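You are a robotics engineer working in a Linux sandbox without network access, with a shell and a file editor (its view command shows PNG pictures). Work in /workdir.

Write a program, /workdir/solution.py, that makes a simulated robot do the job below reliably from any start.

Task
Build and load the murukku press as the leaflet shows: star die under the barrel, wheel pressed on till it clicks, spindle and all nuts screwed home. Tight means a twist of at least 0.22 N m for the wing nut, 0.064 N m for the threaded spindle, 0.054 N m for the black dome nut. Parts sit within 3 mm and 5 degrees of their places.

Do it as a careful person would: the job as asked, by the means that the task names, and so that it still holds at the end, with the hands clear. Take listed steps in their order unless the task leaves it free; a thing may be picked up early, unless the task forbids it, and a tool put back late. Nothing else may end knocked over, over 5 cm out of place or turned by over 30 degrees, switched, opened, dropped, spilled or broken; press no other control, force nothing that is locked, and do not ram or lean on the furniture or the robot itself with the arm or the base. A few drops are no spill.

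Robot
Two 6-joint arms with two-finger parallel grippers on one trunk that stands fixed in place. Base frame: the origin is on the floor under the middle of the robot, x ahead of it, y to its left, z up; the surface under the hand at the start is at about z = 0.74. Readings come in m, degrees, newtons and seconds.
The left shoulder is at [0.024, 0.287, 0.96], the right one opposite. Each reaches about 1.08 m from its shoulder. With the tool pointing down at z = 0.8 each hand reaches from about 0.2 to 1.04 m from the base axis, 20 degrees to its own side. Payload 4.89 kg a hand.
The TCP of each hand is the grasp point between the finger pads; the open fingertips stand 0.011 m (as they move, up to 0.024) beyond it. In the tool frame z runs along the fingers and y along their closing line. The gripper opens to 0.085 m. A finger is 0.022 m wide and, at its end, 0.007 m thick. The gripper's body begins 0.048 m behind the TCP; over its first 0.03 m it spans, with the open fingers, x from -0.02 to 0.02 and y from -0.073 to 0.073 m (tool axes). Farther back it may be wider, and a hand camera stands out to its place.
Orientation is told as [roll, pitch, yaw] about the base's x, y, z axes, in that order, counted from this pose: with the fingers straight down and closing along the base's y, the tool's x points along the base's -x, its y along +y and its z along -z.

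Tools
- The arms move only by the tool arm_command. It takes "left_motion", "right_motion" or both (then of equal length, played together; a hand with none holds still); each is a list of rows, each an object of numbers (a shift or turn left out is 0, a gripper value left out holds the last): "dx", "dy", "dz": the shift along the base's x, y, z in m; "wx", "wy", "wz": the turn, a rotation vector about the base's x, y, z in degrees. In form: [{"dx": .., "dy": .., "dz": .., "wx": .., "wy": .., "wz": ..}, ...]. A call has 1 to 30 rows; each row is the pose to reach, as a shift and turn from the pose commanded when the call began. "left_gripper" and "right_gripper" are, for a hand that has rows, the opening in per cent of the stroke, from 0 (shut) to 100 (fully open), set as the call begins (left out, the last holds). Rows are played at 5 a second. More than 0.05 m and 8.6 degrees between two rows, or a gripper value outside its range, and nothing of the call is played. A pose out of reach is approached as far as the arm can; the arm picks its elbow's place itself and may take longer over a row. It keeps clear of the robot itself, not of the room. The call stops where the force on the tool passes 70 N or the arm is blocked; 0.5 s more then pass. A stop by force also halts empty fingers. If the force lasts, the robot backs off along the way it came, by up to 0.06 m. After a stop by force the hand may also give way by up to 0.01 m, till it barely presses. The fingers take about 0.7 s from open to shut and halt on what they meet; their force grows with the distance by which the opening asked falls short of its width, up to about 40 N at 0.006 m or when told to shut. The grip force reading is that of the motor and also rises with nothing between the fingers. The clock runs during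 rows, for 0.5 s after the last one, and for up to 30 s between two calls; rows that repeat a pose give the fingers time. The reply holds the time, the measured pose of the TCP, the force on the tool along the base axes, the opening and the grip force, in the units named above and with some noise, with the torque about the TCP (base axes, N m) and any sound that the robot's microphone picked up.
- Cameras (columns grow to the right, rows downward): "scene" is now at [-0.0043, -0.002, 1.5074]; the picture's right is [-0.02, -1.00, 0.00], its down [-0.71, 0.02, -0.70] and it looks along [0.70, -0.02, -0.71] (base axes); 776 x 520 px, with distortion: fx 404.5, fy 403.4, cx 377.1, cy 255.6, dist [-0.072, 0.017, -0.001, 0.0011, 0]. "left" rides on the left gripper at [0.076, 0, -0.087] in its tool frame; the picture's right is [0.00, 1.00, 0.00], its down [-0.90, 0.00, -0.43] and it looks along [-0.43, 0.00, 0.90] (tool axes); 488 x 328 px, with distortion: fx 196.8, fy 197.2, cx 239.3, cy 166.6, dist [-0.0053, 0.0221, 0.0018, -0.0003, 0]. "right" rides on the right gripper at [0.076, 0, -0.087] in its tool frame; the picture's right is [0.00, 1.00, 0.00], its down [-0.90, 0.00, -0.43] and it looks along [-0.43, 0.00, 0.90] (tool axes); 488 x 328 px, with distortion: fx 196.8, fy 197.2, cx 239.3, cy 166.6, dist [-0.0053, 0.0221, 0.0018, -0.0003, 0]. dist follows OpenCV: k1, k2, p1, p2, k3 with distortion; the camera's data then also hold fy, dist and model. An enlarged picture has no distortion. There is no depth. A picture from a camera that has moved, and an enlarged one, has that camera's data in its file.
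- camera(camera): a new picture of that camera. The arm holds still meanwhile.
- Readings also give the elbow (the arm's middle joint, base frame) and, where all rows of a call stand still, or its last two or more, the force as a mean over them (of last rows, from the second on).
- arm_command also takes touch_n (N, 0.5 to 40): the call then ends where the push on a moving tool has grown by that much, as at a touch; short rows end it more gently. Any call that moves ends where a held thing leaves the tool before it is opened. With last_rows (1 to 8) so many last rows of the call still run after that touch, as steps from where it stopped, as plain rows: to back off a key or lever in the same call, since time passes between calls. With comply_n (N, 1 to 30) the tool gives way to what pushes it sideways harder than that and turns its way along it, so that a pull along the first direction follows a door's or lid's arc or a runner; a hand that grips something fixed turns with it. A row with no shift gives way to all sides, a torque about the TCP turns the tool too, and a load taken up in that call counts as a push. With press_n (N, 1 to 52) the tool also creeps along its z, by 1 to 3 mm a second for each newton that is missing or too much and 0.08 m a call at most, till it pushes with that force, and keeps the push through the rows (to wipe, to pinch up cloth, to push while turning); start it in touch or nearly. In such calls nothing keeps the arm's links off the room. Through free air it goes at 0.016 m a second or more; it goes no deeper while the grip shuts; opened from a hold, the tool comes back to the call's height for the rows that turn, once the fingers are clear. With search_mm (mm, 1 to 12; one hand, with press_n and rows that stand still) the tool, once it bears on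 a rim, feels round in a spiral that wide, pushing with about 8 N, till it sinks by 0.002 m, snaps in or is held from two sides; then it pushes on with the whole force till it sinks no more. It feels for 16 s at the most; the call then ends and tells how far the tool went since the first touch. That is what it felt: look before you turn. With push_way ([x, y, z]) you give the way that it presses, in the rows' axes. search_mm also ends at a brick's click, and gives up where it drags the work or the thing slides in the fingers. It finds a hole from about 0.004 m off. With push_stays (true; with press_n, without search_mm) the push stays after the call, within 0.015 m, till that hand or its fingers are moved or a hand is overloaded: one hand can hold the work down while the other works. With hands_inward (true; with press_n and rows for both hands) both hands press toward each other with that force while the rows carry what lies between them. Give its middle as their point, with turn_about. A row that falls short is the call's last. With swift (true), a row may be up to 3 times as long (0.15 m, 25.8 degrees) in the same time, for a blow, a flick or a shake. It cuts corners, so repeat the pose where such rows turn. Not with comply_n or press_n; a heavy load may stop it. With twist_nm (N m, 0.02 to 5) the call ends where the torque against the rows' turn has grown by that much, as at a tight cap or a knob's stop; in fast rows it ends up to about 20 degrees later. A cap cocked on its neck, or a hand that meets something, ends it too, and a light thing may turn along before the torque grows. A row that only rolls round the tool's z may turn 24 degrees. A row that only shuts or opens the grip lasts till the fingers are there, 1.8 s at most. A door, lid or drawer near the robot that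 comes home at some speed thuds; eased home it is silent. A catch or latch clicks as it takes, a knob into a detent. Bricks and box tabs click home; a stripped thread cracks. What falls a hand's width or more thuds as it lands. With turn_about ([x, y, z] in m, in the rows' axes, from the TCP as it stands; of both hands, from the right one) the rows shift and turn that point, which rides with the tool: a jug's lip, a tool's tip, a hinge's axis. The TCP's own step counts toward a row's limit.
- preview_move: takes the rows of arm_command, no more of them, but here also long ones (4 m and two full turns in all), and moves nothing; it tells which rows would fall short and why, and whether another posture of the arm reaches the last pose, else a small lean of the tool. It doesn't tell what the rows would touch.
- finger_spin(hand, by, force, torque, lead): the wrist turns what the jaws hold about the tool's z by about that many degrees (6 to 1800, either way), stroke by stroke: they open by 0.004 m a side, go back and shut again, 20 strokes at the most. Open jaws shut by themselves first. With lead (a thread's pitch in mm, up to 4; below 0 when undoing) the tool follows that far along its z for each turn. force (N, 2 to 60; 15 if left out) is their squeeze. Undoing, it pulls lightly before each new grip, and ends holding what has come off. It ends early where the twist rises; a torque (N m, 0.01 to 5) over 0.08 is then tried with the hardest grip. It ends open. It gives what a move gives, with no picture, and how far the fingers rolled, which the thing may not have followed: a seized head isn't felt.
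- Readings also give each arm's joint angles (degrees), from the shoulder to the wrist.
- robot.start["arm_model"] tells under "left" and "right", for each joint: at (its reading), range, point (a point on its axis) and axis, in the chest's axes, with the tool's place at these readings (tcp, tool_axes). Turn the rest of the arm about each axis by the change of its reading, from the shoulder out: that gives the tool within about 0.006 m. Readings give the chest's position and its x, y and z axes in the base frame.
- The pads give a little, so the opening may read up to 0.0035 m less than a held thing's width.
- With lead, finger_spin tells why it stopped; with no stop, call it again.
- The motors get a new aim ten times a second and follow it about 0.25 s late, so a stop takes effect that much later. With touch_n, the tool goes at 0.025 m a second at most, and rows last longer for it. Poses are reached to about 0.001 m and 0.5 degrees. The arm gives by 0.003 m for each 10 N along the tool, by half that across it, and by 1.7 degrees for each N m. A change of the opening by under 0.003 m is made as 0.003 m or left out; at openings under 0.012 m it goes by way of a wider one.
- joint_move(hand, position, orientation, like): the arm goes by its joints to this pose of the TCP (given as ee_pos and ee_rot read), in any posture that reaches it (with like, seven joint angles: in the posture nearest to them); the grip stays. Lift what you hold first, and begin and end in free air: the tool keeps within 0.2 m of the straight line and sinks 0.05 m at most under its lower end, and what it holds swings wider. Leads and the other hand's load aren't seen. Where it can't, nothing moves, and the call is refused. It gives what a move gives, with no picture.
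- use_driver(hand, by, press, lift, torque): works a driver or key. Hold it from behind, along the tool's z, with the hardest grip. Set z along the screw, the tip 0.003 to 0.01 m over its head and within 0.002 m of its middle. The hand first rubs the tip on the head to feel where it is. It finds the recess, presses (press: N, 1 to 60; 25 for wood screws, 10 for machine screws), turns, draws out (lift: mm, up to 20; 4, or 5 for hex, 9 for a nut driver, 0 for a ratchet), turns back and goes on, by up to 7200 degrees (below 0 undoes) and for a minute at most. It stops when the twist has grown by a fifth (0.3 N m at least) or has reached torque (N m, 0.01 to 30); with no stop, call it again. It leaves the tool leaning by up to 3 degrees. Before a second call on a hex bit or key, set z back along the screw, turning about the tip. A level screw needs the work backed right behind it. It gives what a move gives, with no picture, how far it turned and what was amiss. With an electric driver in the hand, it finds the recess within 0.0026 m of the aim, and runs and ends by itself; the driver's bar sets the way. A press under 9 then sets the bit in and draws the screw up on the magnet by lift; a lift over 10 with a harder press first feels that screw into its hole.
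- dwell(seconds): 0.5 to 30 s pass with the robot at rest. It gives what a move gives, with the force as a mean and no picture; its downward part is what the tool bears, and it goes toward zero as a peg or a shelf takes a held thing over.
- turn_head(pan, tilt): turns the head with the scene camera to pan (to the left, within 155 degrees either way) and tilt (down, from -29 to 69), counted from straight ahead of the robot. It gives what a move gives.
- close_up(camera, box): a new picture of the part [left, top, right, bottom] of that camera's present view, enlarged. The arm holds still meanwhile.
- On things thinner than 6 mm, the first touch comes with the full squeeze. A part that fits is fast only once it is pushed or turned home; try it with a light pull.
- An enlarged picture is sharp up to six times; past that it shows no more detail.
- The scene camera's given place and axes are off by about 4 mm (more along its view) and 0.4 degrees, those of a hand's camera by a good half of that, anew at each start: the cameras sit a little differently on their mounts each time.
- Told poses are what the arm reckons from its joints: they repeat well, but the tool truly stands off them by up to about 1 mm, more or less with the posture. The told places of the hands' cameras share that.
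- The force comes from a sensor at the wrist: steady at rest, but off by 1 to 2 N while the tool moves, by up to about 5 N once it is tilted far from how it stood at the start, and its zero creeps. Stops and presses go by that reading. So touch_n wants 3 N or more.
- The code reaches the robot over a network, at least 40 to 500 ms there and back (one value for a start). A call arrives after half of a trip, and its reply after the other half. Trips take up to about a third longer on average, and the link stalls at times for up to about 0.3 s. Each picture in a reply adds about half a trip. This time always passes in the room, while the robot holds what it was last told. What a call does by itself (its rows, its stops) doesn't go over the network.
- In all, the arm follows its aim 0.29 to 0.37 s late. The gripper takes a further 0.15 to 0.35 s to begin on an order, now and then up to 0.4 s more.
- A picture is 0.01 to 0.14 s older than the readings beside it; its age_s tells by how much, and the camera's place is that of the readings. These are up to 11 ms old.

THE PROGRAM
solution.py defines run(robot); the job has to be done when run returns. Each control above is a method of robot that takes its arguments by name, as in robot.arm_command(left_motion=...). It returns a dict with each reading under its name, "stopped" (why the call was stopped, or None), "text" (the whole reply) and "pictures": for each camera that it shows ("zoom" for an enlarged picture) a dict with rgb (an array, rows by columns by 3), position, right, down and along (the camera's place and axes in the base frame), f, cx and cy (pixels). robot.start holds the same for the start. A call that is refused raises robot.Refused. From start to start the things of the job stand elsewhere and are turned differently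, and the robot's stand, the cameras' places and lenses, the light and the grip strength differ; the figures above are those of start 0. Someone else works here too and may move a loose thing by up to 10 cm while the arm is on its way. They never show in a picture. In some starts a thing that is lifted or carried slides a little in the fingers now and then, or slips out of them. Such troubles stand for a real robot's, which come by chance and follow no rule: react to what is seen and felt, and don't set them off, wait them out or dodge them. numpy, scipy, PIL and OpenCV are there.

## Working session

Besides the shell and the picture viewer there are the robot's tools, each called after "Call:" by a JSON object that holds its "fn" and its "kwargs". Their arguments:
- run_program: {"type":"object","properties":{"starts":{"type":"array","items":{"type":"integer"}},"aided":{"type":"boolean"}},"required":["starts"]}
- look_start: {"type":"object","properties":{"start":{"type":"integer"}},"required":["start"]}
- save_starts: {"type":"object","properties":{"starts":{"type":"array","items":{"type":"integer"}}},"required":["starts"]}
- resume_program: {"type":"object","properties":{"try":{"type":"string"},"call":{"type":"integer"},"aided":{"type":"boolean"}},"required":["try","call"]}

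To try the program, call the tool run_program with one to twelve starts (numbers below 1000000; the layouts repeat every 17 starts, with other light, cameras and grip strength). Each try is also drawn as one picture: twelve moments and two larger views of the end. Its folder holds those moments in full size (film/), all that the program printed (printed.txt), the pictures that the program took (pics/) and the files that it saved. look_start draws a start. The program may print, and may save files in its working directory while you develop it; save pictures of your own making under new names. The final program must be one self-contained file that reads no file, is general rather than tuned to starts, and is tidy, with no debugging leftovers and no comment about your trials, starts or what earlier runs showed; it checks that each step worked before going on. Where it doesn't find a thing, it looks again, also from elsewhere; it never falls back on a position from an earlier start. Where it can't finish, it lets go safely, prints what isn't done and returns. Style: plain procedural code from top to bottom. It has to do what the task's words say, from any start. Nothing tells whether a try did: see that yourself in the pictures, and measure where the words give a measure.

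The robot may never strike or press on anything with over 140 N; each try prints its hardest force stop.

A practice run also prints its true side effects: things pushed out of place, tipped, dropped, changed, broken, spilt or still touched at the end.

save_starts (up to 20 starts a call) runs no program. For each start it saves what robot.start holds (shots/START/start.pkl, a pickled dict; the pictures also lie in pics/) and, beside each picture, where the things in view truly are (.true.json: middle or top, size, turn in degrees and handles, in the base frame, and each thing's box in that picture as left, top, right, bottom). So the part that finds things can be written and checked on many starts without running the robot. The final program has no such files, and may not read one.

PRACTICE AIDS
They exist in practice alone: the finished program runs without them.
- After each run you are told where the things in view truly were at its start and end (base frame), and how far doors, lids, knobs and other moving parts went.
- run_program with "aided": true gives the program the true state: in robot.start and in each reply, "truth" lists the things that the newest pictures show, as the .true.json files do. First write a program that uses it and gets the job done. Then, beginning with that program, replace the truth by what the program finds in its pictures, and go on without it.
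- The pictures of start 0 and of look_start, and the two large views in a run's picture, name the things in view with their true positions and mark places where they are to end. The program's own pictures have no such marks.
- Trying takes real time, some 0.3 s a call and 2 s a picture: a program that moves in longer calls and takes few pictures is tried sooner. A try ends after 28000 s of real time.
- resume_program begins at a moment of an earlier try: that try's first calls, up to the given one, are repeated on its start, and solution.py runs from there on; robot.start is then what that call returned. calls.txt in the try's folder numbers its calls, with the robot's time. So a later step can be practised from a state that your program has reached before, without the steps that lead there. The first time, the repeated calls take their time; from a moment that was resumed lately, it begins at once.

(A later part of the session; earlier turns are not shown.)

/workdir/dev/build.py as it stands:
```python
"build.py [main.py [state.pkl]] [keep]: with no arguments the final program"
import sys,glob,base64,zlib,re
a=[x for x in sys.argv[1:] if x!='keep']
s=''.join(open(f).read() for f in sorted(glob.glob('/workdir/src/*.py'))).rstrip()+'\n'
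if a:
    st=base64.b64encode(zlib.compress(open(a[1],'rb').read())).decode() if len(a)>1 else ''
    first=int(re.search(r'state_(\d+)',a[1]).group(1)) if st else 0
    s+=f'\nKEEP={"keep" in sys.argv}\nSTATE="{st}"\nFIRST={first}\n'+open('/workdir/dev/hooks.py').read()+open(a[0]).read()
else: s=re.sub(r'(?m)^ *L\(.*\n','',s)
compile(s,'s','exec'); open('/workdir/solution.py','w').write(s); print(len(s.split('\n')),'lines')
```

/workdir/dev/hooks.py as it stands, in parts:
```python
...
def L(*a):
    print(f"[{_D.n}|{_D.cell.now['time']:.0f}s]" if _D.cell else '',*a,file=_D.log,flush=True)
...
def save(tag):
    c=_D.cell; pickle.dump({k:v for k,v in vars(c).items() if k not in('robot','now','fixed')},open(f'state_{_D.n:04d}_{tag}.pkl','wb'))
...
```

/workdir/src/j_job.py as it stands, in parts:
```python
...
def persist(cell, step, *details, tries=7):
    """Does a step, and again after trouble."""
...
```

```bash
cd /workdir && W=220 dev/lg 049_start55 "===== dough" | grep -v fit_tumbled | head -60
```

```text
[225|485s] ===== dough
[230|498s] locate inspect dough [-125.6 -103.6 -0.8] tilt 6.0 dir 160 yaw -1 share 0.51 moved 3.5mm 6.0deg 2.6s
[230|498s] plan right 0.73 [-131. -102.7 41.1] tilt 170.0 dir 2 yaw -151 -> [-0.7 -0.3 97.3] tilt 175.0 dir 30 yaw -150
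[232|510s] locate pick dough [-125.9 -103.5 -0.8] tilt 6.0 dir 159 yaw -1 share 0.43 moved 0.3mm 0.0deg 0.2s
[233|510s] > arm r 12 {'touch_n': 5} [-130.9 -103.4 41.3] [-4.5 -8.7 29.6] F [-0.3 -0.6 1. ] T [ 0.1 -0.04 -0.01] w 52.8 0.2 
[234|514s] > arm r 1 {'gripper': 42.299} [-131. -103.4 41.6] [-4.7 -9.2 29.6] F [ 0.1 -0.5 2. ] T [0.13 0.01 0.01] w 36.4 0.6 
[235|515s] > dwe r 0 {'seconds': 0.5} [-131. -103.4 41.5] [-4.8 -9.1 29.6] F [ 0.2 -0.5 2. ] T [0.12 0.03 0.01] w 36.4 0.6 
[236|515s] > dwe r 0 {'seconds': 0.5} [-131. -103.4 41.5] [-4.8 -9.1 29.6] F [ 0. -1. 1.7] T [0.17 0.01 0.02] w 36.4 0.3 
[237|515s] > dwe r 0 {'seconds': 0.5} [-131. -103.4 41.5] [-4.8 -9.1 29.6] F [ 0.4 -1. 1.7] T [0.17 0.05 0.02] w 36.4 1.2 
[238|515s] > dwe r 0 {'seconds': 0.5} [-131. -103.4 41.5] [-4.8 -9.1 29.6] F [ 0. -0.5 1.8] T [ 0.1 -0.01 0. ] w 36.4 0.9 
[239|515s] > dwe r 0 {'seconds': 0.5} [-131. -103.4 41.5] [-4.8 -9.1 29.6] F [ 0. -0.8 1.5] T [ 0.13 -0.01 0.01] w 36.4 0.4 
[240|515s] > dwe r 0 {'seconds': 0.5} [-131. -103.4 41.5] [-4.8 -9.1 29.6] F [ 0.4 -0.8 1.9] T [0.12 0.07 0.01] w 36.4 0.1 
[241|515s] > dwe r 0 {'seconds': 0.5} [-131. -103.4 41.5] [-4.8 -9.1 29.6] F [ 0. -1. 1.8] T [0.16 0.02 0.01] w 36.4 1.1 
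[242|515s] > dwe r 0 {'seconds': 0.5} [-131. -103.4 41.5] [-4.8 -9.1 29.6] F [ 0.3 -0.8 1.7] T [0.14 0.04 0.01] w 36.4 0.8 
[243|515s] > dwe r 0 {'seconds': 0.5} [-131. -103.4 41.5] [-4.8 -9.1 29.6] F [ 0.4 -0.8 1.5] T [0.14 0.04 0.02] w 36.4 0.4 
[244|515s] > dwe r 0 {'seconds': 0.5} [-131. -103.4 41.5] [-4.8 -9.1 29.6] F [-0.2 -0.5 1.6] T [ 0.08 -0.03 0. ] w 36.4 0.7 
[245|515s] > dwe r 0 {'seconds': 0.5} [-131. -103.4 41.5] [-4.8 -9.1 29.6] F [ 0.1 -0.7 1.5] T [0.12 0.01 0.01] w 36.4 0.7 
[246|515s] > dwe r 0 {'seconds': 0.5} [-131. -103.4 41.4] [-4.8 -9.1 29.6] F [ 0.1 -0.9 1.8] T [0.14 0.01 0.01] w 36.4 0.9 
[246|515s] TROUBLE the grip on the dough is too slack 
[247|515s] > arm r 1 {'gripper': 53.325} [-131. -103.4 41.5] [-4.8 -9.1 29.6] F [ 0. -0.9 1.5] T [0.14 0.01 0.01] w 45.2 0.0 
[252|535s] locate inspect dough [-125.4 -104. -0.8] tilt 7.0 dir 163 yaw -1 share 0.53 moved 2.7mm 7.0deg 4.1s
[252|535s] plan right 0.74 [-131. -103.7 41.2] tilt 170.5 dir 13 yaw -120 -> [-0.7 -0.3 97.3] tilt 175.0 dir 30 yaw -150
[254|546s] locate pick dough [-126.2 -102.7 -0.8] tilt 7.0 dir 162 yaw -1 share 0.24 moved 1.5mm 0.0deg 0.1s
[254|546s] TROUBLE the dough isn't where it was 
[258|552s] locate inspect dough [-125.2 -104. -1.1] tilt 6.6 dir 164 yaw -1 share 0.50 moved 2.5mm 6.6deg 2.1s
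[258|552s] plan left 0.74 [-131.1 -102. 40.8] tilt 168.5 dir -22 yaw 149 -> [-0.7 1.1 97.3] tilt 175.0 dir -30 yaw 150
[261|569s] locate pick dough [-126. -104.1 -1.1] tilt 6.6 dir 164 yaw -1 share 0.39 moved 0.8mm 0.1deg 0.2s
[262|569s] > arm l 12 {'touch_n': 5} [-131.4 -102. 40.7] [ 1.9 -11.4 -31. ] F [0.3 0.1 0.2] T [-0.02 0.05 -0.01] w 52.4 0.0 
[263|572s] > arm l 1 {'gripper': 42.299} [-131.5 -102.1 40.8] [ 1.8 -11.4 -31. ] F [ 0. -0.3 -0.3] T [ 0.03 0.01 -0.01] w 46.0 0.1 stopped in row 1 (left hand): the held thing left the tool
[264|574s] > dwe r 0 {'seconds': 0.5} [-435.4 -549.4 367.7] [ 0. -0.1 0.1] F [ 0.5 -0.5 1.2] T [ 0.07 0.05 -0.02] w 85.2 0.1 
[265|574s] > dwe r 0 {'seconds': 0.5} [-435.4 -549.4 367.7] [ 0. -0.1 0.1] F [ 0.7 -0.6 1.1] T [ 0.09 0.08 -0.02] w 85.2 0.0 
[266|574s] > dwe r 0 {'seconds': 0.5} [-435.4 -549.5 367.7] [ 0. -0.1 0.1] F [ 0.3 -0.7 0.7] T [ 0.1 0.02 -0.03] w 85.2 0.1 
[267|574s] > dwe r 0 {'seconds': 0.5} [-435.4 -549.4 367.7] [ 0. -0.1 0.1] F [ 0.2 -0.6 1.2] T [ 0.08 0. -0.03] w 85.2 0.1 
[268|574s] > dwe r 0 {'seconds': 0.5} [-435.4 -549.4 367.7] [ 0. -0.1 0.1] F [ 0. -1. 0.8] T [ 0.14 -0.01 -0.03] w 85.2 0.1 
[269|574s] > dwe r 0 {'seconds': 0.5} [-435.4 -549.5 367.7] [ 0. -0.1 0.1] F [ 0.5 -0.5 0.8] T [ 0.07 0.05 -0.02] w 85.2 0.0 
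[269|574s] TROUBLE the fingers don't hold the dough 
[270|574s] > arm l 1 {'gripper': 61.639} [-131.5 -102.1 41. ] [ 1.8 -11.4 -31. ] F [0.1 0. 0.2] T [-0.02 0.04 -0.01] w 52.4 0.0 
[276|595s] locate inspect dough [-124.8 -103.5 -0.9] tilt 7.4 dir 165 yaw -1 share 0.51 moved 3.3mm 7.4deg 1.9s
[276|595s] plan left 0.75 [-130.7 -100.8 41. ] tilt 168.6 dir -34 yaw 118 -> [-0.5 1.4 97.3] tilt 175.0 dir -45 yaw 135
[279|610s] locate pick dough [-126. -104. -0.9] tilt 7.4 dir 164 yaw -1 share 0.32 moved 1.3mm 0.1deg 0.1s
[280|610s] > arm l 12 {'touch_n': 5} [-131.3 -101.2 41.1] [ 5.5 -10.2 -62.3] F [-0.3 0.3 -0.6] T [-0.06 -0.04 0. ] w 52.4 0.1 
[281|614s] > arm l 1 {'gripper': 42.299} [-131.6 -101.3 41.8] [ 5.4 -10.2 -62.3] F [-0.7 0.2 0.7] T [-0.1 -0.03 -0.02] w 30.0 12.6 
[281|616s] TROUBLE the fingers don't hold the dough 
[282|616s] > arm l 1 {'gripper': 53.325} [-131.6 -101.3 41.8] [ 5.4 -10.2 -62.3] F [ 0.1 0.2 -0.4] T [-0.06 0.02 -0.02] w 45.6 0.0 
[288|630s] locate inspect dough [-122.7 -102.6 -2.3] tilt 8.1 dir 171 yaw -1 share 0.36 moved 5.9mm 8.1deg 5.0s
[288|630s] plan right 0.77 [-129. -102.3 38.7] tilt 169.6 dir 0 yaw -89 -> [-0.7 -0.3 97.3] tilt 175.0 dir 30 yaw -150
[290|659s] locate pick dough [-122.4 -103.5 -2.8] tilt 11.6 dir 155 yaw 1 share 0.30 moved 1.5mm 0.0deg 0.1s
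[291|659s] > arm r 12 {'touch_n': 5} [-129.2 -101.8 38.7] [-10.4 -0.1 90.8] F [-0.4 -0.9 1.6] T [ 0.1 -0.02 -0.01] w 52.0 0.2 
[292|662s] > arm r 1 {'gripper': 42.299} [-129.2 -101.8 39.1] [-10.4 -0.1 90.8] F [-0.2 -0.3 2.1] T [ 0.04 -0.01 -0.02] w 36.4 0.6 
[293|663s] > dwe r 0 {'seconds': 0.5} [-129.2 -101.8 39. ] [-10.4 -0.1 90.8] F [ 0.2 -0.3 2.2] T [ 0.05 0.01 -0.01] w 36.4 1.4 
[294|663s] > dwe r 0 {'seconds': 0.5} [-129.2 -101.8 39. ] [-10.4 -0.1 90.8] F [-0.1 -0.2 2.3] T [ 0.02 -0.04 -0.02] w 36.4 0.7 
[295|663s] > dwe r 0 {'seconds': 0.5} [-129.2 -101.8 39. ] [-10.4 -0.1 90.8] F [-0.1 -0.8 2.5] T [0.1 0. 0. ] w 36.4 1.3 
[296|663s] > dwe r 0 {'seconds': 0.5} [-129.2 -101.8 39. ] [-10.4 -0.1 90.8] F [ 0. -0.2 1.9] T [ 0.03 0.01 -0.01] w 36.4 1.6 
[297|663s] > dwe r 0 {'seconds': 0.5} [-129.2 -101.8 39. ] [-10.4 -0.1 90.8] F [-0.2 -0.8 2.4] T [0.1 0. 0. ] w 36.4 0.6 
[298|663s] > dwe r 0 {'seconds': 0.5} [-129.2 -101.8 39. ] [-10.4 -0.1 90.8] F [ 0. -0.6 2.4] T [ 0.08 0.03 -0.01] w 36.4 1.0 
[299|663s] > dwe r 0 {'seconds': 0.5} [-129.2 -101.8 39. ] [-10.4 -0.1 90.8] F [ 0. -0.7 2.2] T [ 0.08 0.01 -0.01] w 36.4 1.5 
[300|663s] > dwe r 0 {'seconds': 0.5} [-129.2 -101.8 39. ] [-10.4 -0.1 90.8] F [-0.4 -0.5 2.2] T [ 0.03 -0.04 -0.01] w 36.4 1.5 
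[301|663s] > dwe r 0 {'seconds': 0.5} [-129.2 -101.8 39. ] [-10.4 -0.1 90.8] F [-0.5 -0.4 2.3] T [ 0.04 -0.04 -0.01] w 36.4 1.5 
[302|663s] > dwe r 0 {'seconds': 0.5} [-129.2 -101.8 39. ] [-10.4 -0.1 90.8] F [-0.2 -0.7 2.5] T [0.09 0. 0. ] w 36.4 0.8 
[303|663s] > dwe r 0 {'seconds': 0.5} [-129.2 -101.8 39. ] [-10.4 -0.1 90.8] F [-0.3 -0.6 2. ] T [ 0.07 -0.02 0. ] w 36.4 0.8 
```

```bash
cd /workdir && ls -lt dev/*.py | head -12; for f in dev/m3.py dev/m4.py; do echo "--- $f"; cat $f; done; for r in runs/05[0-4]_*; do echo "== $r"; cat $r/printed.txt | cut -c1-700; done
```

```text
-rw-r--r-- 1 agent agent 2148 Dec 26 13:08 dev/x4.py
-rw-r--r-- 1 agent agent 1080 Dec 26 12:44 dev/m5.py
-rw-r--r-- 1 agent agent  548 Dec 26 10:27 dev/mont.py
-rw-r--r-- 1 agent agent  549 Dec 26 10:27 dev/ups.py
-rw-r--r-- 1 agent agent  792 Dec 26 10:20 dev/m4.py
-rw-r--r-- 1 agent agent  590 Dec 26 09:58 dev/x3.py
-rw-r--r-- 1 agent agent 1486 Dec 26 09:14 dev/x2.py
-rw-r--r-- 1 agent agent 1151 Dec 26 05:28 dev/m3.py
-rw-r--r-- 1 agent agent 2117 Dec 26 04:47 dev/flip.py
-rw-r--r-- 1 agent agent  866 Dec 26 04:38 dev/pev.py
-rw-r--r-- 1 agent agent 1763 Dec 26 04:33 dev/fev.py
-rw-r--r-- 1 agent agent 2156 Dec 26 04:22 dev/fset.py
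--- dev/m3.py
# capsize test: each listed part is put down wrong way up, then the step is done
def capsize(cell,name):
    thing=find(cell,name); part=KINDS[name]
    for goal in (115,112,105,90):
        places=tilted_seats(cell,thing,goal,(180,120,240),90*(name=='wing nut'))
        plan=plan_move(cell,thing,places)
        if plan: break
    L('CAPSIZE',name,goal,plan is not None)
    if plan: pick(cell,plan); set_down(cell); thing.placed=False
_turn_home=turn_home
def turn_home(cell,screw):
    if cell.held.thing.name=='spindle': _turn_home(cell,screw)
    else: screw.length=screw.pitch/2
def dev_main(cell):
    if not STATE:
        persist(cell, get_ready, tries=2); save('ready')
    for name in STEPS[sum(t.fitted for t in cell.things):]:
        L('=====',name)
        try:
            if name in("star die","bridge","wheel"): try_capsize(cell,name)
            persist(cell, fit, name)
        except Trouble as t:
            L('FAILED',name,t); print('FAILED',name,t); break
        save(name.replace(' ',''))
    park(cell)
def try_capsize(cell,name):
    try: persist(cell,capsize,name,tries=4)
    except Trouble as t: L('capsize failed',t)
--- dev/m4.py
W=36.3
def dev_main(cell):
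    h='right'; cell.aim[h]=T0=tool_of(cell,h); rng=np.random.default_rng(int.from_bytes(os.urandom(4),'big')); U=rng.uniform
    def go(w):
        play(cell,h,[cell.aim[h]],w*MM); return width_of(cell,h)/MM,cell.now[h+'_grasp_force'],bool(cell.now['stopped'])
    for yaw in (0,60):
        out=[]
        for i in range(12):
            G=T0@turn(Z,yaw+U(-3,3))@shift(U(-1,1)*MM,U(-.8,.8)*MM,U(-1,1)*MM)
            play(cell,h,[cell.aim[h]]*3+straight(cell.aim[h],G,0.02,8),53*MM)
            w,F,s=go(W); F=np.mean([F]+[cell.robot.dwell(seconds=0.5)[h+'_grasp_force'] for _ in range(2)]); out.append(f'{w:.1f}/{F:.1f}'+'!'*s)
        print(*out)
    go(53); slide(cell,h,shift(z=0.045)@T0)
    d=[t for t in cell.things if t.name=='dough'][0]; views_of(cell,d)
== runs/050_start48
A 1.80:36.4/0.0(1.80:52.4) 1.80:36.4/0.1(1.80:52.4) 1.90:36.4/0.1(1.70:52.4) 1.90:36.4/0.1(1.80:52.4) 1.90:36.4/0.0(1.80:52.4) 1.70:36.4/0.1(1.80:52.4) 2.10:36.4/0.0(1.80:52.4) 1.90:36.4/0.1(1.70:52.4) 1.90:36.4/0.1(1.70:52.4) 1.80:36.4/0.1(1.70:52.4) 2.00:36.4/0.0(1.70:52.4) 1.80:36.4/0.0(1.80:52.4) 1.70:36.4/0.1(1.80:52.4) 1.80:36.4/0.0(1.70:52.4) 1.80:36.4/0.0(1.90:52.4) 1.80:36.4/0.2(1.80:52.4) 1.80:36.4/0.1(2.00:52.4) 1.80:36.4/0.0(1.80:52.4) 1.70:36.4/0.2(2.00:52.4) 1.80:36.4/0.1(1.80:52.4) 1.80:36.4/0.0(1.80:52.4) 1.80:36.4/0.0(1.90:52.4) 1.70:36.4/0.0(1.80:52.4) 1.80:36.4/0.1(1.80:52.4) 2.00:36.4/0.0(1.80:52.4)
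time: 90.3
left_ee_pos: [0.5527, 0.0931, 1.0914]
left_ee_rot: [0.0, 0.0, 0.1]
left_force: [-0.4, 0.0, -0.1]
left_mean force: [-0.23, -0.04, -0.18]
left_torque: [0.01, -0.07, 0.02]
left_width: 0.0364
left_grasp_force: 0.0
left_joint angles: [20.5, 11.7, 0.0, 84.6, 96.3, 90.0, 20.6]
left_elbow: [0.138, 0.383, 1.3759]
right_ee_pos: [0.507, -0.4284, 1.0467]
right_ee_rot: [0.0, 0.0, 0.1]
right_force: [0.0, 0.0, 0.3]
right_mean force: [-0.26, -0.14, 0.25]
right_torque: [-0.01, 0.0, 0.0]
right_width: 0.0852
right_grasp_force: 0.0
right_joint angles: [-18.5, -7.3, 0.0, 111.0, 103.7, 90.0, -18.6]
right
B | 1 1.70:36.4/0.0>36.4 | 1 1.80:36.4/0.0>36.4 | 1 1.80:36.4/0.0>36.4 | 1 1.80:36.4/0.1>36.4 | 1 1.80:36.4/0.1>36.4 | 1 1.90:36.4/0.1>36.4 | 1 1.90:36.4/0.1>36.4 | 1 1.90:36.4/0.1>36.4 | 2 1.90:36.4/0.0>36.4 | 2 2.00:36.4/0.0>36.4 | 2 2.10:36.4/0.1>36.4 | 2 2.20:36.4/0.0>36.4 | 2 2.20:36.4/0.0>36.4 | 2 2.20:36.4/0.0>36.4 | 2 2.20:36.4/0.1>36.4 | 2 2.40:36.4/0.0>36.4 | 3 2.10:36.4/0.0>36.4 | 3 2.10:36.4/0.0>36.4 | 3 2.10:36.4/0.1>36.4 | 3 2.20:36.4/0.1>36.4 | 3 2.20:36.4/0.1>36.4 | 3 2.30:36.4/0.2>36.4 | 3 2.40:36.4/0.0>36.4 | 3 2.40:36.4/0.2>36.4
== runs/050_start55
A 1.30:36.4/0.3(1.30:52.4) 1.20:36.4/0.0(1.30:52.4) 1.50:36.4/0.1(1.40:52.4) 1.30:36.4/0.0(1.30:52.4) 1.30:36.4/0.1(1.20:52.4) 1.30:36.4/0.1(1.20:52.4) 1.30:36.4/0.0(1.30:52.4) 1.30:36.4/0.1(1.20:52.4) 1.30:36.4/0.1(1.50:52.4) 1.30:36.4/0.0(1.20:52.4) 1.30:36.4/0.1(1.30:52.4) 1.30:36.4/0.1(1.30:52.4) 1.30:36.4/0.2(1.40:52.4) 1.30:36.4/0.0(1.30:52.4) 1.30:36.4/0.0(1.40:52.4) 1.30:36.4/0.0(1.30:52.4) 1.30:36.4/0.1(1.00:52.4) 1.30:36.4/0.0(1.30:52.4) 1.20:36.4/0.1(1.30:52.4) 1.30:36.4/0.1(1.30:52.4) 1.30:36.4/0.0(1.20:52.4) 1.30:36.4/0.1(1.50:52.4) 1.20:36.4/0.1(1.30:52.4) 1.50:36.4/0.2(1.50:52.4) 1.20:36.4/0.0(1.50:52.4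)
time: 65.1
left_ee_pos: [0.6498, 0.2374, 1.067]
left_ee_rot: [0.0, 0.0, 0.0]
left_force: [-0.2, 0.2, -0.4]
left_mean force: [-0.07, 0.28, 0.02]
left_torque: [-0.03, -0.01, 0.0]
left_width: 0.0364
left_grasp_force: 0.0
left_joint angles: [4.7, 15.8, 0.0, 83.0, 98.8, 90.0, 4.6]
left_elbow: [0.1739, 0.4041, 1.3689]
right_ee_pos: [0.6395, -0.2654, 1.0148]
right_ee_rot: [0.0, 0.0, 0.0]
right_force: [0.2, -0.2, 0.4]
right_mean force: [0.1, -0.26, 0.41]
right_torque: [0.04, 0.03, 0.0]
right_width: 0.0852
right_grasp_force: 0.1
right_joint angles: [2.1, 14.9, 0.0, 92.0, 106.9, 90.0, 2.1]
right_elbow: 
B | 1 1.20:36.4/0.1>36.4 | 1 1.30:36.4/0.1>36.4 | 1 1.30:36.4/0.1>36.4 | 1 1.30:36.4/0.2>36.4 | 1 1.40:36.4/0.0>36.4 | 1 1.40:36.4/0.1>36.4 | 1 1.50:36.4/0.0>36.4 | 1 1.50:36.4/0.1>36.4 | 2 1.40:36.4/0.1>36.4 | 2 1.40:36.4/0.1>36.4 | 2 1.50:36.4/0.0>36.4 | 2 1.50:36.4/0.0>36.4 | 2 1.50:36.4/0.0>36.4 | 2 1.60:36.4/0.1>36.4 | 2 1.70:36.4/0.0>36.4 | 2 1.70:36.4/0.0>36.4 | 3 1.70:36.4/0.0>36.4 | 3 1.70:36.4/0.0>36.4 | 3 1.70:36.4/0.1>36.4 | 3 1.70:36.4/0.1>36.4 | 3 1.70:36.4/0.1>36.4 | 3 1.70:36.4/0.1>36.4 | 3 1.70:36.4/0.1>36.4 | 3 1.70:36.4/0.1>36.4
== runs/051_start48
0 the fingers met something on their way to the dough; 1 the fingers met something on their way to the dough; 2 the fingers met something on their way to the dough; 3 the fingers met something on their way to the dough; 4 the fingers met something on their way to the dough; 5 the fingers met something on their way to the dough; 6 the fingers met something on their way to the dough; 7 the fingers met something on their way to the dough; 8 the fingers met something on their way to the dough; 
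== runs/051_start55
0 the fingers met something on their way to the dough; 1 the fingers met something on their way to the dough; 2 the fingers met something on their way to the dough; 3 the fingers met something on their way to the dough; 4 the fingers met something on their way to the dough; 5 the fingers met something on their way to the dough; 6 the fingers met something on their way to the dough; 7 the fingers met something on their way to the dough; 8 the fingers met something on their way to the dough; 
== runs/052_start55
42.0 1.9s 30.8>36.4 F0.3 | 42.0 1.3s 36.4>36.4 F0.2 | 42.4 1.3s 36.4>36.4 F0.1 | 42.4 1.3s 36.4>36.4 F0.0
45.2 1.3s 36.4>36.4 F0.1 | 45.2 1.1s 36.4>36.4 F0.0 | 45.2 1.3s 36.4>36.4 F0.1 | 45.2 1.3s 36.4>36.4 F0.1
57.2 1.5s 36.4>36.4 F0.0 | 57.2 1.3s 36.4>36.4 F0.2 | 57.2 1.3s 36.4>36.4 F0.1 | 57.2 1.3s 36.4>36.4 F0.1
48.4 1.3s 36.4>36.4 F0.0 | 48.4 1.3s 36.4>36.4 F0.1 | 48.4 1.3s 36.4>36.4 F0.1 | 48.4 1.2s 36.4>36.4 F0.1
43.2 1.2s 36.4>36.4 F0.1 | 43.2 1.3s 36.4>36.4 F0.1 | 43.2 1.1s 36.4>36.4 F0.1 | 43.2 1.1s 36.4>36.4 F0.1
54.4 1.5s 36.4>36.4 F0.1 | 54.4 1.3s 36.4>36.4 F0.1 | 54.4 1.5s 36.4>36.4 F0.1 | 54.4 1.3s 36.4>36.4 F0.0
61.2 1.3s 36.4>36.4 F0.1 | 61.2 1.3s 36.4>36.4 F0.0 | 61.2 1.2s 36.4>36.4 F0.0 | 61.2 1.5s 36.4>36.4 F0.0
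52.4 1.2s 36.4>36.4 F0.1 | 52.4 1.2s 36.4>36.4 F0.1 | 52.4 1.3s 36.4>36.4 F0.0 | 52.4 1.5s 36.4>36.4 F0.0
== runs/053_start55
52.0 1.3s 37.6>37.6 F0.4 | 52.4 1.5s 37.6>37.6 F0.7 | 52.8 1.3s 38.0>38.0 F0.8
42.0 1.3s 37.2>37.2 F0.8 | 42.0 1.1s 37.6>37.6 F0.8 | 42.4 1.3s 37.6>37.6 F1.1
47.6 1.5s 36.0>36.0 F1.4 | 48.0 1.2s 36.4>36.4 F1.1 | 47.2 2.1s 36.4!>36.8 F0.7 | TURN
58.8 1.5s 36.0>36.0 F1.4 | 58.8 1.3s 36.4>36.4 F0.9 | 58.4 2.2s 36.4!>36.4 F0.3
== runs/054_start48
0 w 37.2 F 0.08 slid True; 1 the dough isn't where it was; 2 w 37.2 F 0.05 slid True; 3 the dough isn't where it was; 4 the fingers don't hold the dough; 5 the arm was stopped on its way (stopped in row 1 (right hand): the hel; 6 the fingers don't hold the dough; 
== runs/054_start55
0 w 37.6 F 0.63 slid False; 1 w 37.6 F 0.88 slid False; 2 w 35.6 F 1.37 slid False; 3 w 35.6 F 1.32 slid False; 4 the fingers don't hold the dough; 5 w 37.2 F 0.08 slid True; 6 the fingers don't hold the dough; 
== runs/054_start64
0 w 37.7 F 0.82 slid False; 1 w 37.7 F 0.87 slid False; 2 w 35.7 F 1.32 slid False; 3 w 38.1 F 0.83 slid False; 4 w 37.1 F 0.73 slid False; 5 w 37.7 F 0.32 slid False; 6 the fingers don't hold the dough; 
```

```bash
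cd /workdir && cat > dev/m6.py <<'E'
def dev_main(cell):
    vars(cell).setdefault("slack_grips",0)
    for name in ("dough","piston"):
        L('=====',name)
        persist(cell, fit, name); save(name.replace(' ',''))
    print('DONE')
E
python3 dev/build.py dev/m6.py runs/049_start55/state_0225_barrel.pkl; sed -n 223,228p runs/049_start55/calls.txt | cut -c1-150
```

```text
2104 lines
223 483.3 s close_up
224 485.2 s arm_command
225 485.3 s close_up
226 491.9 s arm_command
227 496.2 s arm_command
228 496.3 s close_up
```

Call:
{"fn": "resume_program", "kwargs": {"try": "049_start55", "call": 225, "aided": true}}

```text
start 55: the program ran to its end; ended at 660 s after 89 calls; force stops 0; side effects: none; picture: runs/055_start55/film.png
truly, at the start (base frame, m): catch pan middle [0.719, 0.427, 0.767], turned -82.0 degrees; brass star die middle [0.922, 0.29, 0.758], turned 3.0 degrees; spare steel die middle [0.729, 0.138, 0.758], turned 18.0 degrees; spare steel die middle [0.655, -0.194, 0.758], turned -131.0 degrees; brass barrel middle [0.864, 0.419, 0.783], turned 50.0 degrees; dough log middle [0.726, 0.047, 0.77], turned -68.0 degrees; piston middle [0.984, 0.005, 0.764], turned -25.0 degrees; green bridge bar middle [0.815, 0.295, 0.773], turned -90.0 degrees; pillar sleeve middle [0.915, -0.21, 0.794], turned -90.0 degrees; thick washer middle [0.835, -0.21, 0.763], turned -90.0 degrees; pillar sleeve middle [0.915, -0.265, 0.794], turned -90.0 degrees; thick washer middle [0.835, -0.265, 0.763], turned -90.0 degrees; wing nut middle [0.665, 0.052, 0.76], turned -152.0 degrees; wing nut middle [0.677, -0.047, 0.76], turned 133.0 degrees; threaded spindle middle [0.743, -0.192, 0.765], turned 138.0 degrees; red hand wheel middle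 [0.757, -0.332, 0.761], turned 147.0 degrees
truly, at the end (base frame, m): catch pan middle [0.851, 0.0, 0.775], turned -89.0 degrees; brass star die middle [0.856, 0.0, 0.81], turned 2.0 degrees; spare steel die middle [0.855, 0.115, 0.766], turned 90.0 degrees; spare steel die middle [0.856, -0.117, 0.766], turned -135.0 degrees; brass barrel middle [0.856, 0.001, 0.838], turned 22.0 degrees; dough log middle [0.856, 0.0, 0.825], turned -57.0 degrees; piston middle [0.856, 0.001, 0.861], turned -21.0 degrees; green bridge bar middle [0.815, 0.295, 0.773], turned -90.0 degrees; pillar sleeve middle [0.915, -0.21, 0.794], turned -90.0 degrees; thick washer middle [0.835, -0.21, 0.763], turned -90.0 degrees; pillar sleeve middle [0.915, -0.265, 0.794], turned -90.0 degrees; thick washer middle [0.835, -0.265, 0.763], turned -90.0 degrees; wing nut middle [0.665, 0.052, 0.76], turned -152.0 degrees; wing nut middle [0.677, -0.047, 0.76], turned 133.0 degrees; threaded spindle middle [0.742, -0.193, 0.765], turned -136.0 degrees; red hand wheel middle [0.757, -0.332, 0.761], turned 147.0 degrees
At 512 s the grip on the dough is too slack.
DONE
```

```bash
cd /workdir && W=200 dev/lg 055_start55 | grep -v "fit_tumbled\|dwe" | head -50
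```

```text
[225|486s] ===== dough
[230|498s] locate inspect dough [-126.3 -103.2 -0.8] tilt 4.7 dir 171 yaw -1 share 0.74 moved 2.8mm 4.6deg 1.0s
[230|498s] locate inspect dough [-127.6 -103.9 -0.2] tilt 0.1 dir -117 yaw -1 share 0.70 moved 0.9mm 0.0deg 0.1s
[230|498s] plan right 0.70 [-128.9 -104.6 42.1] tilt 174.9 dir 30 yaw -151 -> [-0.7 -0.3 97.3] tilt 175.0 dir 30 yaw -150
[232|506s] locate pick dough [-127.4 -103.9 -0.2] tilt 0.1 dir -118 yaw -1 share 0.64 moved 0.2mm 0.0deg 0.0s
[233|506s] > arm r 12 {'touch_n': 5} [-128.4 -104.9 42.7] [-0.1 -5. 29.5] F [-0.2 -0.7 1.2] T [ 0.09 -0.03 -0.02] w 52.8 0.1 
[234|509s] > arm r 1 {'gripper': 42.299} [-128.4 -104.8 42.8] [-0.1 -5. 29.5] F [-0.1 -0.5 1.6] T [ 0.13 -0.01 -0.01] w 36.0 0.6 
[241|512s] TROUBLE the grip on the dough is too slack 
[242|512s] > arm r 1 {'gripper': 53.325} [-128.4 -104.9 42.3] [-0.1 -5. 29.5] F [-0.2 -1.1 1.2] T [ 0.14 -0.04 0. ] w 45.2 0.0 
[247|525s] locate inspect dough [-126.9 -105.1 0.1] tilt 0.1 dir 137 yaw -0 share 0.67 moved 1.3mm 0.2deg 1.0s
[247|525s] locate inspect dough [-126.9 -105.1 0.3] tilt 0.1 dir -117 yaw -0 share 0.67 moved 0.5mm 0.0deg 0.1s
[247|525s] plan left 0.72 [-127.7 -103.9 42.3] tilt 175.0 dir -59 yaw 120 -> [-0.5 1.4 97.3] tilt 175.0 dir -45 yaw 135
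[250|538s] locate pick dough [-128.9 -103.7 0. ] tilt 0.1 dir -117 yaw -0 share 0.76 moved 2.4mm 0.0deg 0.0s
[251|538s] > arm l 12 {'touch_n': 5} [-128.8 -102.9 42.6] [ -0.2 -4.9 -59.8] F [0.4 0.4 0.1] T [-0.08 0.08 -0.03] w 52.4 0.0 
[252|541s] > arm l 1 {'gripper': 42.299} [-128.7 -102.8 43. ] [ -0.2 -4.9 -59.8] F [-0.1 0.6 0.2] T [-0.11 0.02 -0.04] w 37.2 4.4 stopped in row 1 (left hand): the held thing left the tool
[270|568s] slid 0.0 0.77 0.77
[270|568s] base off [-0.44 0.09 0.13]
[271|568s] > arm l 7 {'touch_n': 12} [ -1.2 1.3 166.8] [ -0.2 -4.9 -44.8] F [ 0.2 0.3 -0.5] T [-0.05 0.03 -0.01] w 36.4 1.2 
[272|571s] > arm l 6 {'touch_n': 4} [ -1. 1.2 153.3] [ -0.2 -4.9 -44.8] F [-0.1 -0.5 -0.6] T [ 0.07 -0.01 0. ] w 36.4 1.4 
[273|572s] > arm l 4 {'touch_n': 8} [ -1. 1.2 143.6] [ -0.2 -5. -44.8] F [ 0.5 -0.3 -1.2] T [ 0.03 0.06 -0.01] w 36.4 1.1 
[274|574s] > arm l 1 {'gripper': 53.325} [ -1. 1.2 143.7] [ -0.2 -5. -44.8] F [ 0.2 -0.5 -0.1] T [ 0.06 0.02 -0.01] w 45.2 0.1 
[279|582s] locate seated dough [ 1.1 -0.1 52.1] tilt 0.3 dir -52 yaw 15 share 0.79 moved 3.0mm 0.3deg 0.1s
[279|582s] seated? dough share 0.79 colour 0.00 brass 0.18 [ 0.59 -0.53 -2.89] 0.2
[279|582s] ===== piston
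[283|587s] locate inspect piston [122.9 4.6 -4.6] tilt 20.8 dir 0 yaw -0 share 0.69 moved 7.9mm 20.8deg 1.5s
[283|587s] setdown plan piston left 2.99 [128.2 15.8 40.7] tilt 142.4 dir -63 yaw 147 -> [-136.2 26.2 44.2] tilt 130.0 dir -45 yaw 135 part [-125. 15. -0.] tilt 0.0 dir -31 yaw 0
[285|607s] locate pick piston [122.6 4.2 -4.6] tilt 20.8 dir 0 yaw -0 share 0.79 moved 0.5mm 0.1deg 0.1s
[286|607s] > arm l 12 {'touch_n': 5} [127.6 16. 40.3] [-17.8 -33.9 -32.8] F [ 0.8 1.2 -0.3] T [-0.17 0.11 -0.13] w 32.0 0.0 
[287|610s] > arm l 1 {'gripper': 0.0} [127.7 16.2 40.6] [-17.7 -33.9 -32.7] F [0.3 0.8 0.3] T [-0.1 0.09 -0.1 ] w 18.0 36.4 
[291|618s] > arm l 11 {'touch_n': 4} [-136.4 25.8 44.5] [ 0.3 -50.5 -45. ] F [2.2 0.2 0.4] T [-0.07 0.17 -0.21] w 18.0 36.9 stopped in row 11 (left hand): TOUCH
[292|621s] > arm l 1 {'gripper': 29.688} [-136.4 25.8 44.4] [ 0.2 -50.5 -45. ] F [ 1.5 0.5 -0.2] T [-0.07 0.17 -0.17] w 25.6 0.1 
[297|630s] locate inspect piston [-124.6 14.8 -0.2] tilt 0.3 dir 130 yaw 0 share 0.70 moved 0.5mm 0.3deg 1.2s
[297|630s] locate inspect piston [-124.6 14.9 -0.2] tilt 0.1 dir -117 yaw 0 share 0.70 moved 0.1mm 0.0deg 0.1s
[297|630s] plan left 0.56 [-126.2 15.8 51.4] tilt 175.0 dir -29 yaw 150 -> [ -1. 1.2 142.5] tilt 175.0 dir -30 yaw 150
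[299|637s] locate pick piston [-124.6 15. -0.1] tilt 0.1 dir -130 yaw 0 share 0.79 moved 0.1mm 0.0deg 0.1s
[300|637s] > arm l 12 {'touch_n': 5} [-125.8 15.8 51.1] [ -0.2 -5. -29.4] F [-0.3 0.5 0.3] T [-0.07 -0.02 -0.03] w 31.6 0.0 
[301|640s] > arm l 1 {'gripper': 0.0} [-125.9 15.7 51.2] [ -0.2 -5. -29.9] F [-0.3 0.5 0.4] T [-0.09 -0.01 -0.02] w 18.0 36.9 
[305|646s] slid 0.0 0.98 0.98
[305|646s] base off [-0.35 -0.08 0.03]
[306|646s] > arm l 7 {'touch_n': 12} [ -0.8 0.8 175.4] [ 0.1 -4.9 -29.5] F [ 0.1 0.4 -0.9] T [-0.06 0.03 -0.01] w 18.0 36.8 
[307|649s] > arm l 6 {'touch_n': 4} [ -1. 1.1 162. ] [ 0.1 -4.9 -29.5] F [ 0.3 0.1 -0.2] T [-0.02 0.05 -0.02] w 18.0 36.4 
[308|650s] > arm l 6 {'touch_n': 8} [ -0.8 1.2 145.2] [ 0.1 -4.8 -29.5] F [-0.1 0.7 -0.3] T [-0.1 0.02 -0.01] w 18.0 36.5 
[309|652s] > arm l 1 {'gripper': 29.688} [ -0.8 1.2 145.3] [ 0.1 -4.8 -29.5] F [ 0. 0.3 -0.1] T [-0.05 0.02 -0.01] w 25.6 0.2 
[314|659s] locate seated piston [ 0.9 0.4 90.3] tilt 0.3 dir 169 yaw -0 share 0.69 moved 0.8mm 0.3deg 0.1s
[314|659s] seated? piston share 0.69 colour 0.65 brass 0.08 [ 0.25 0.12 -0.68] 0.3
```

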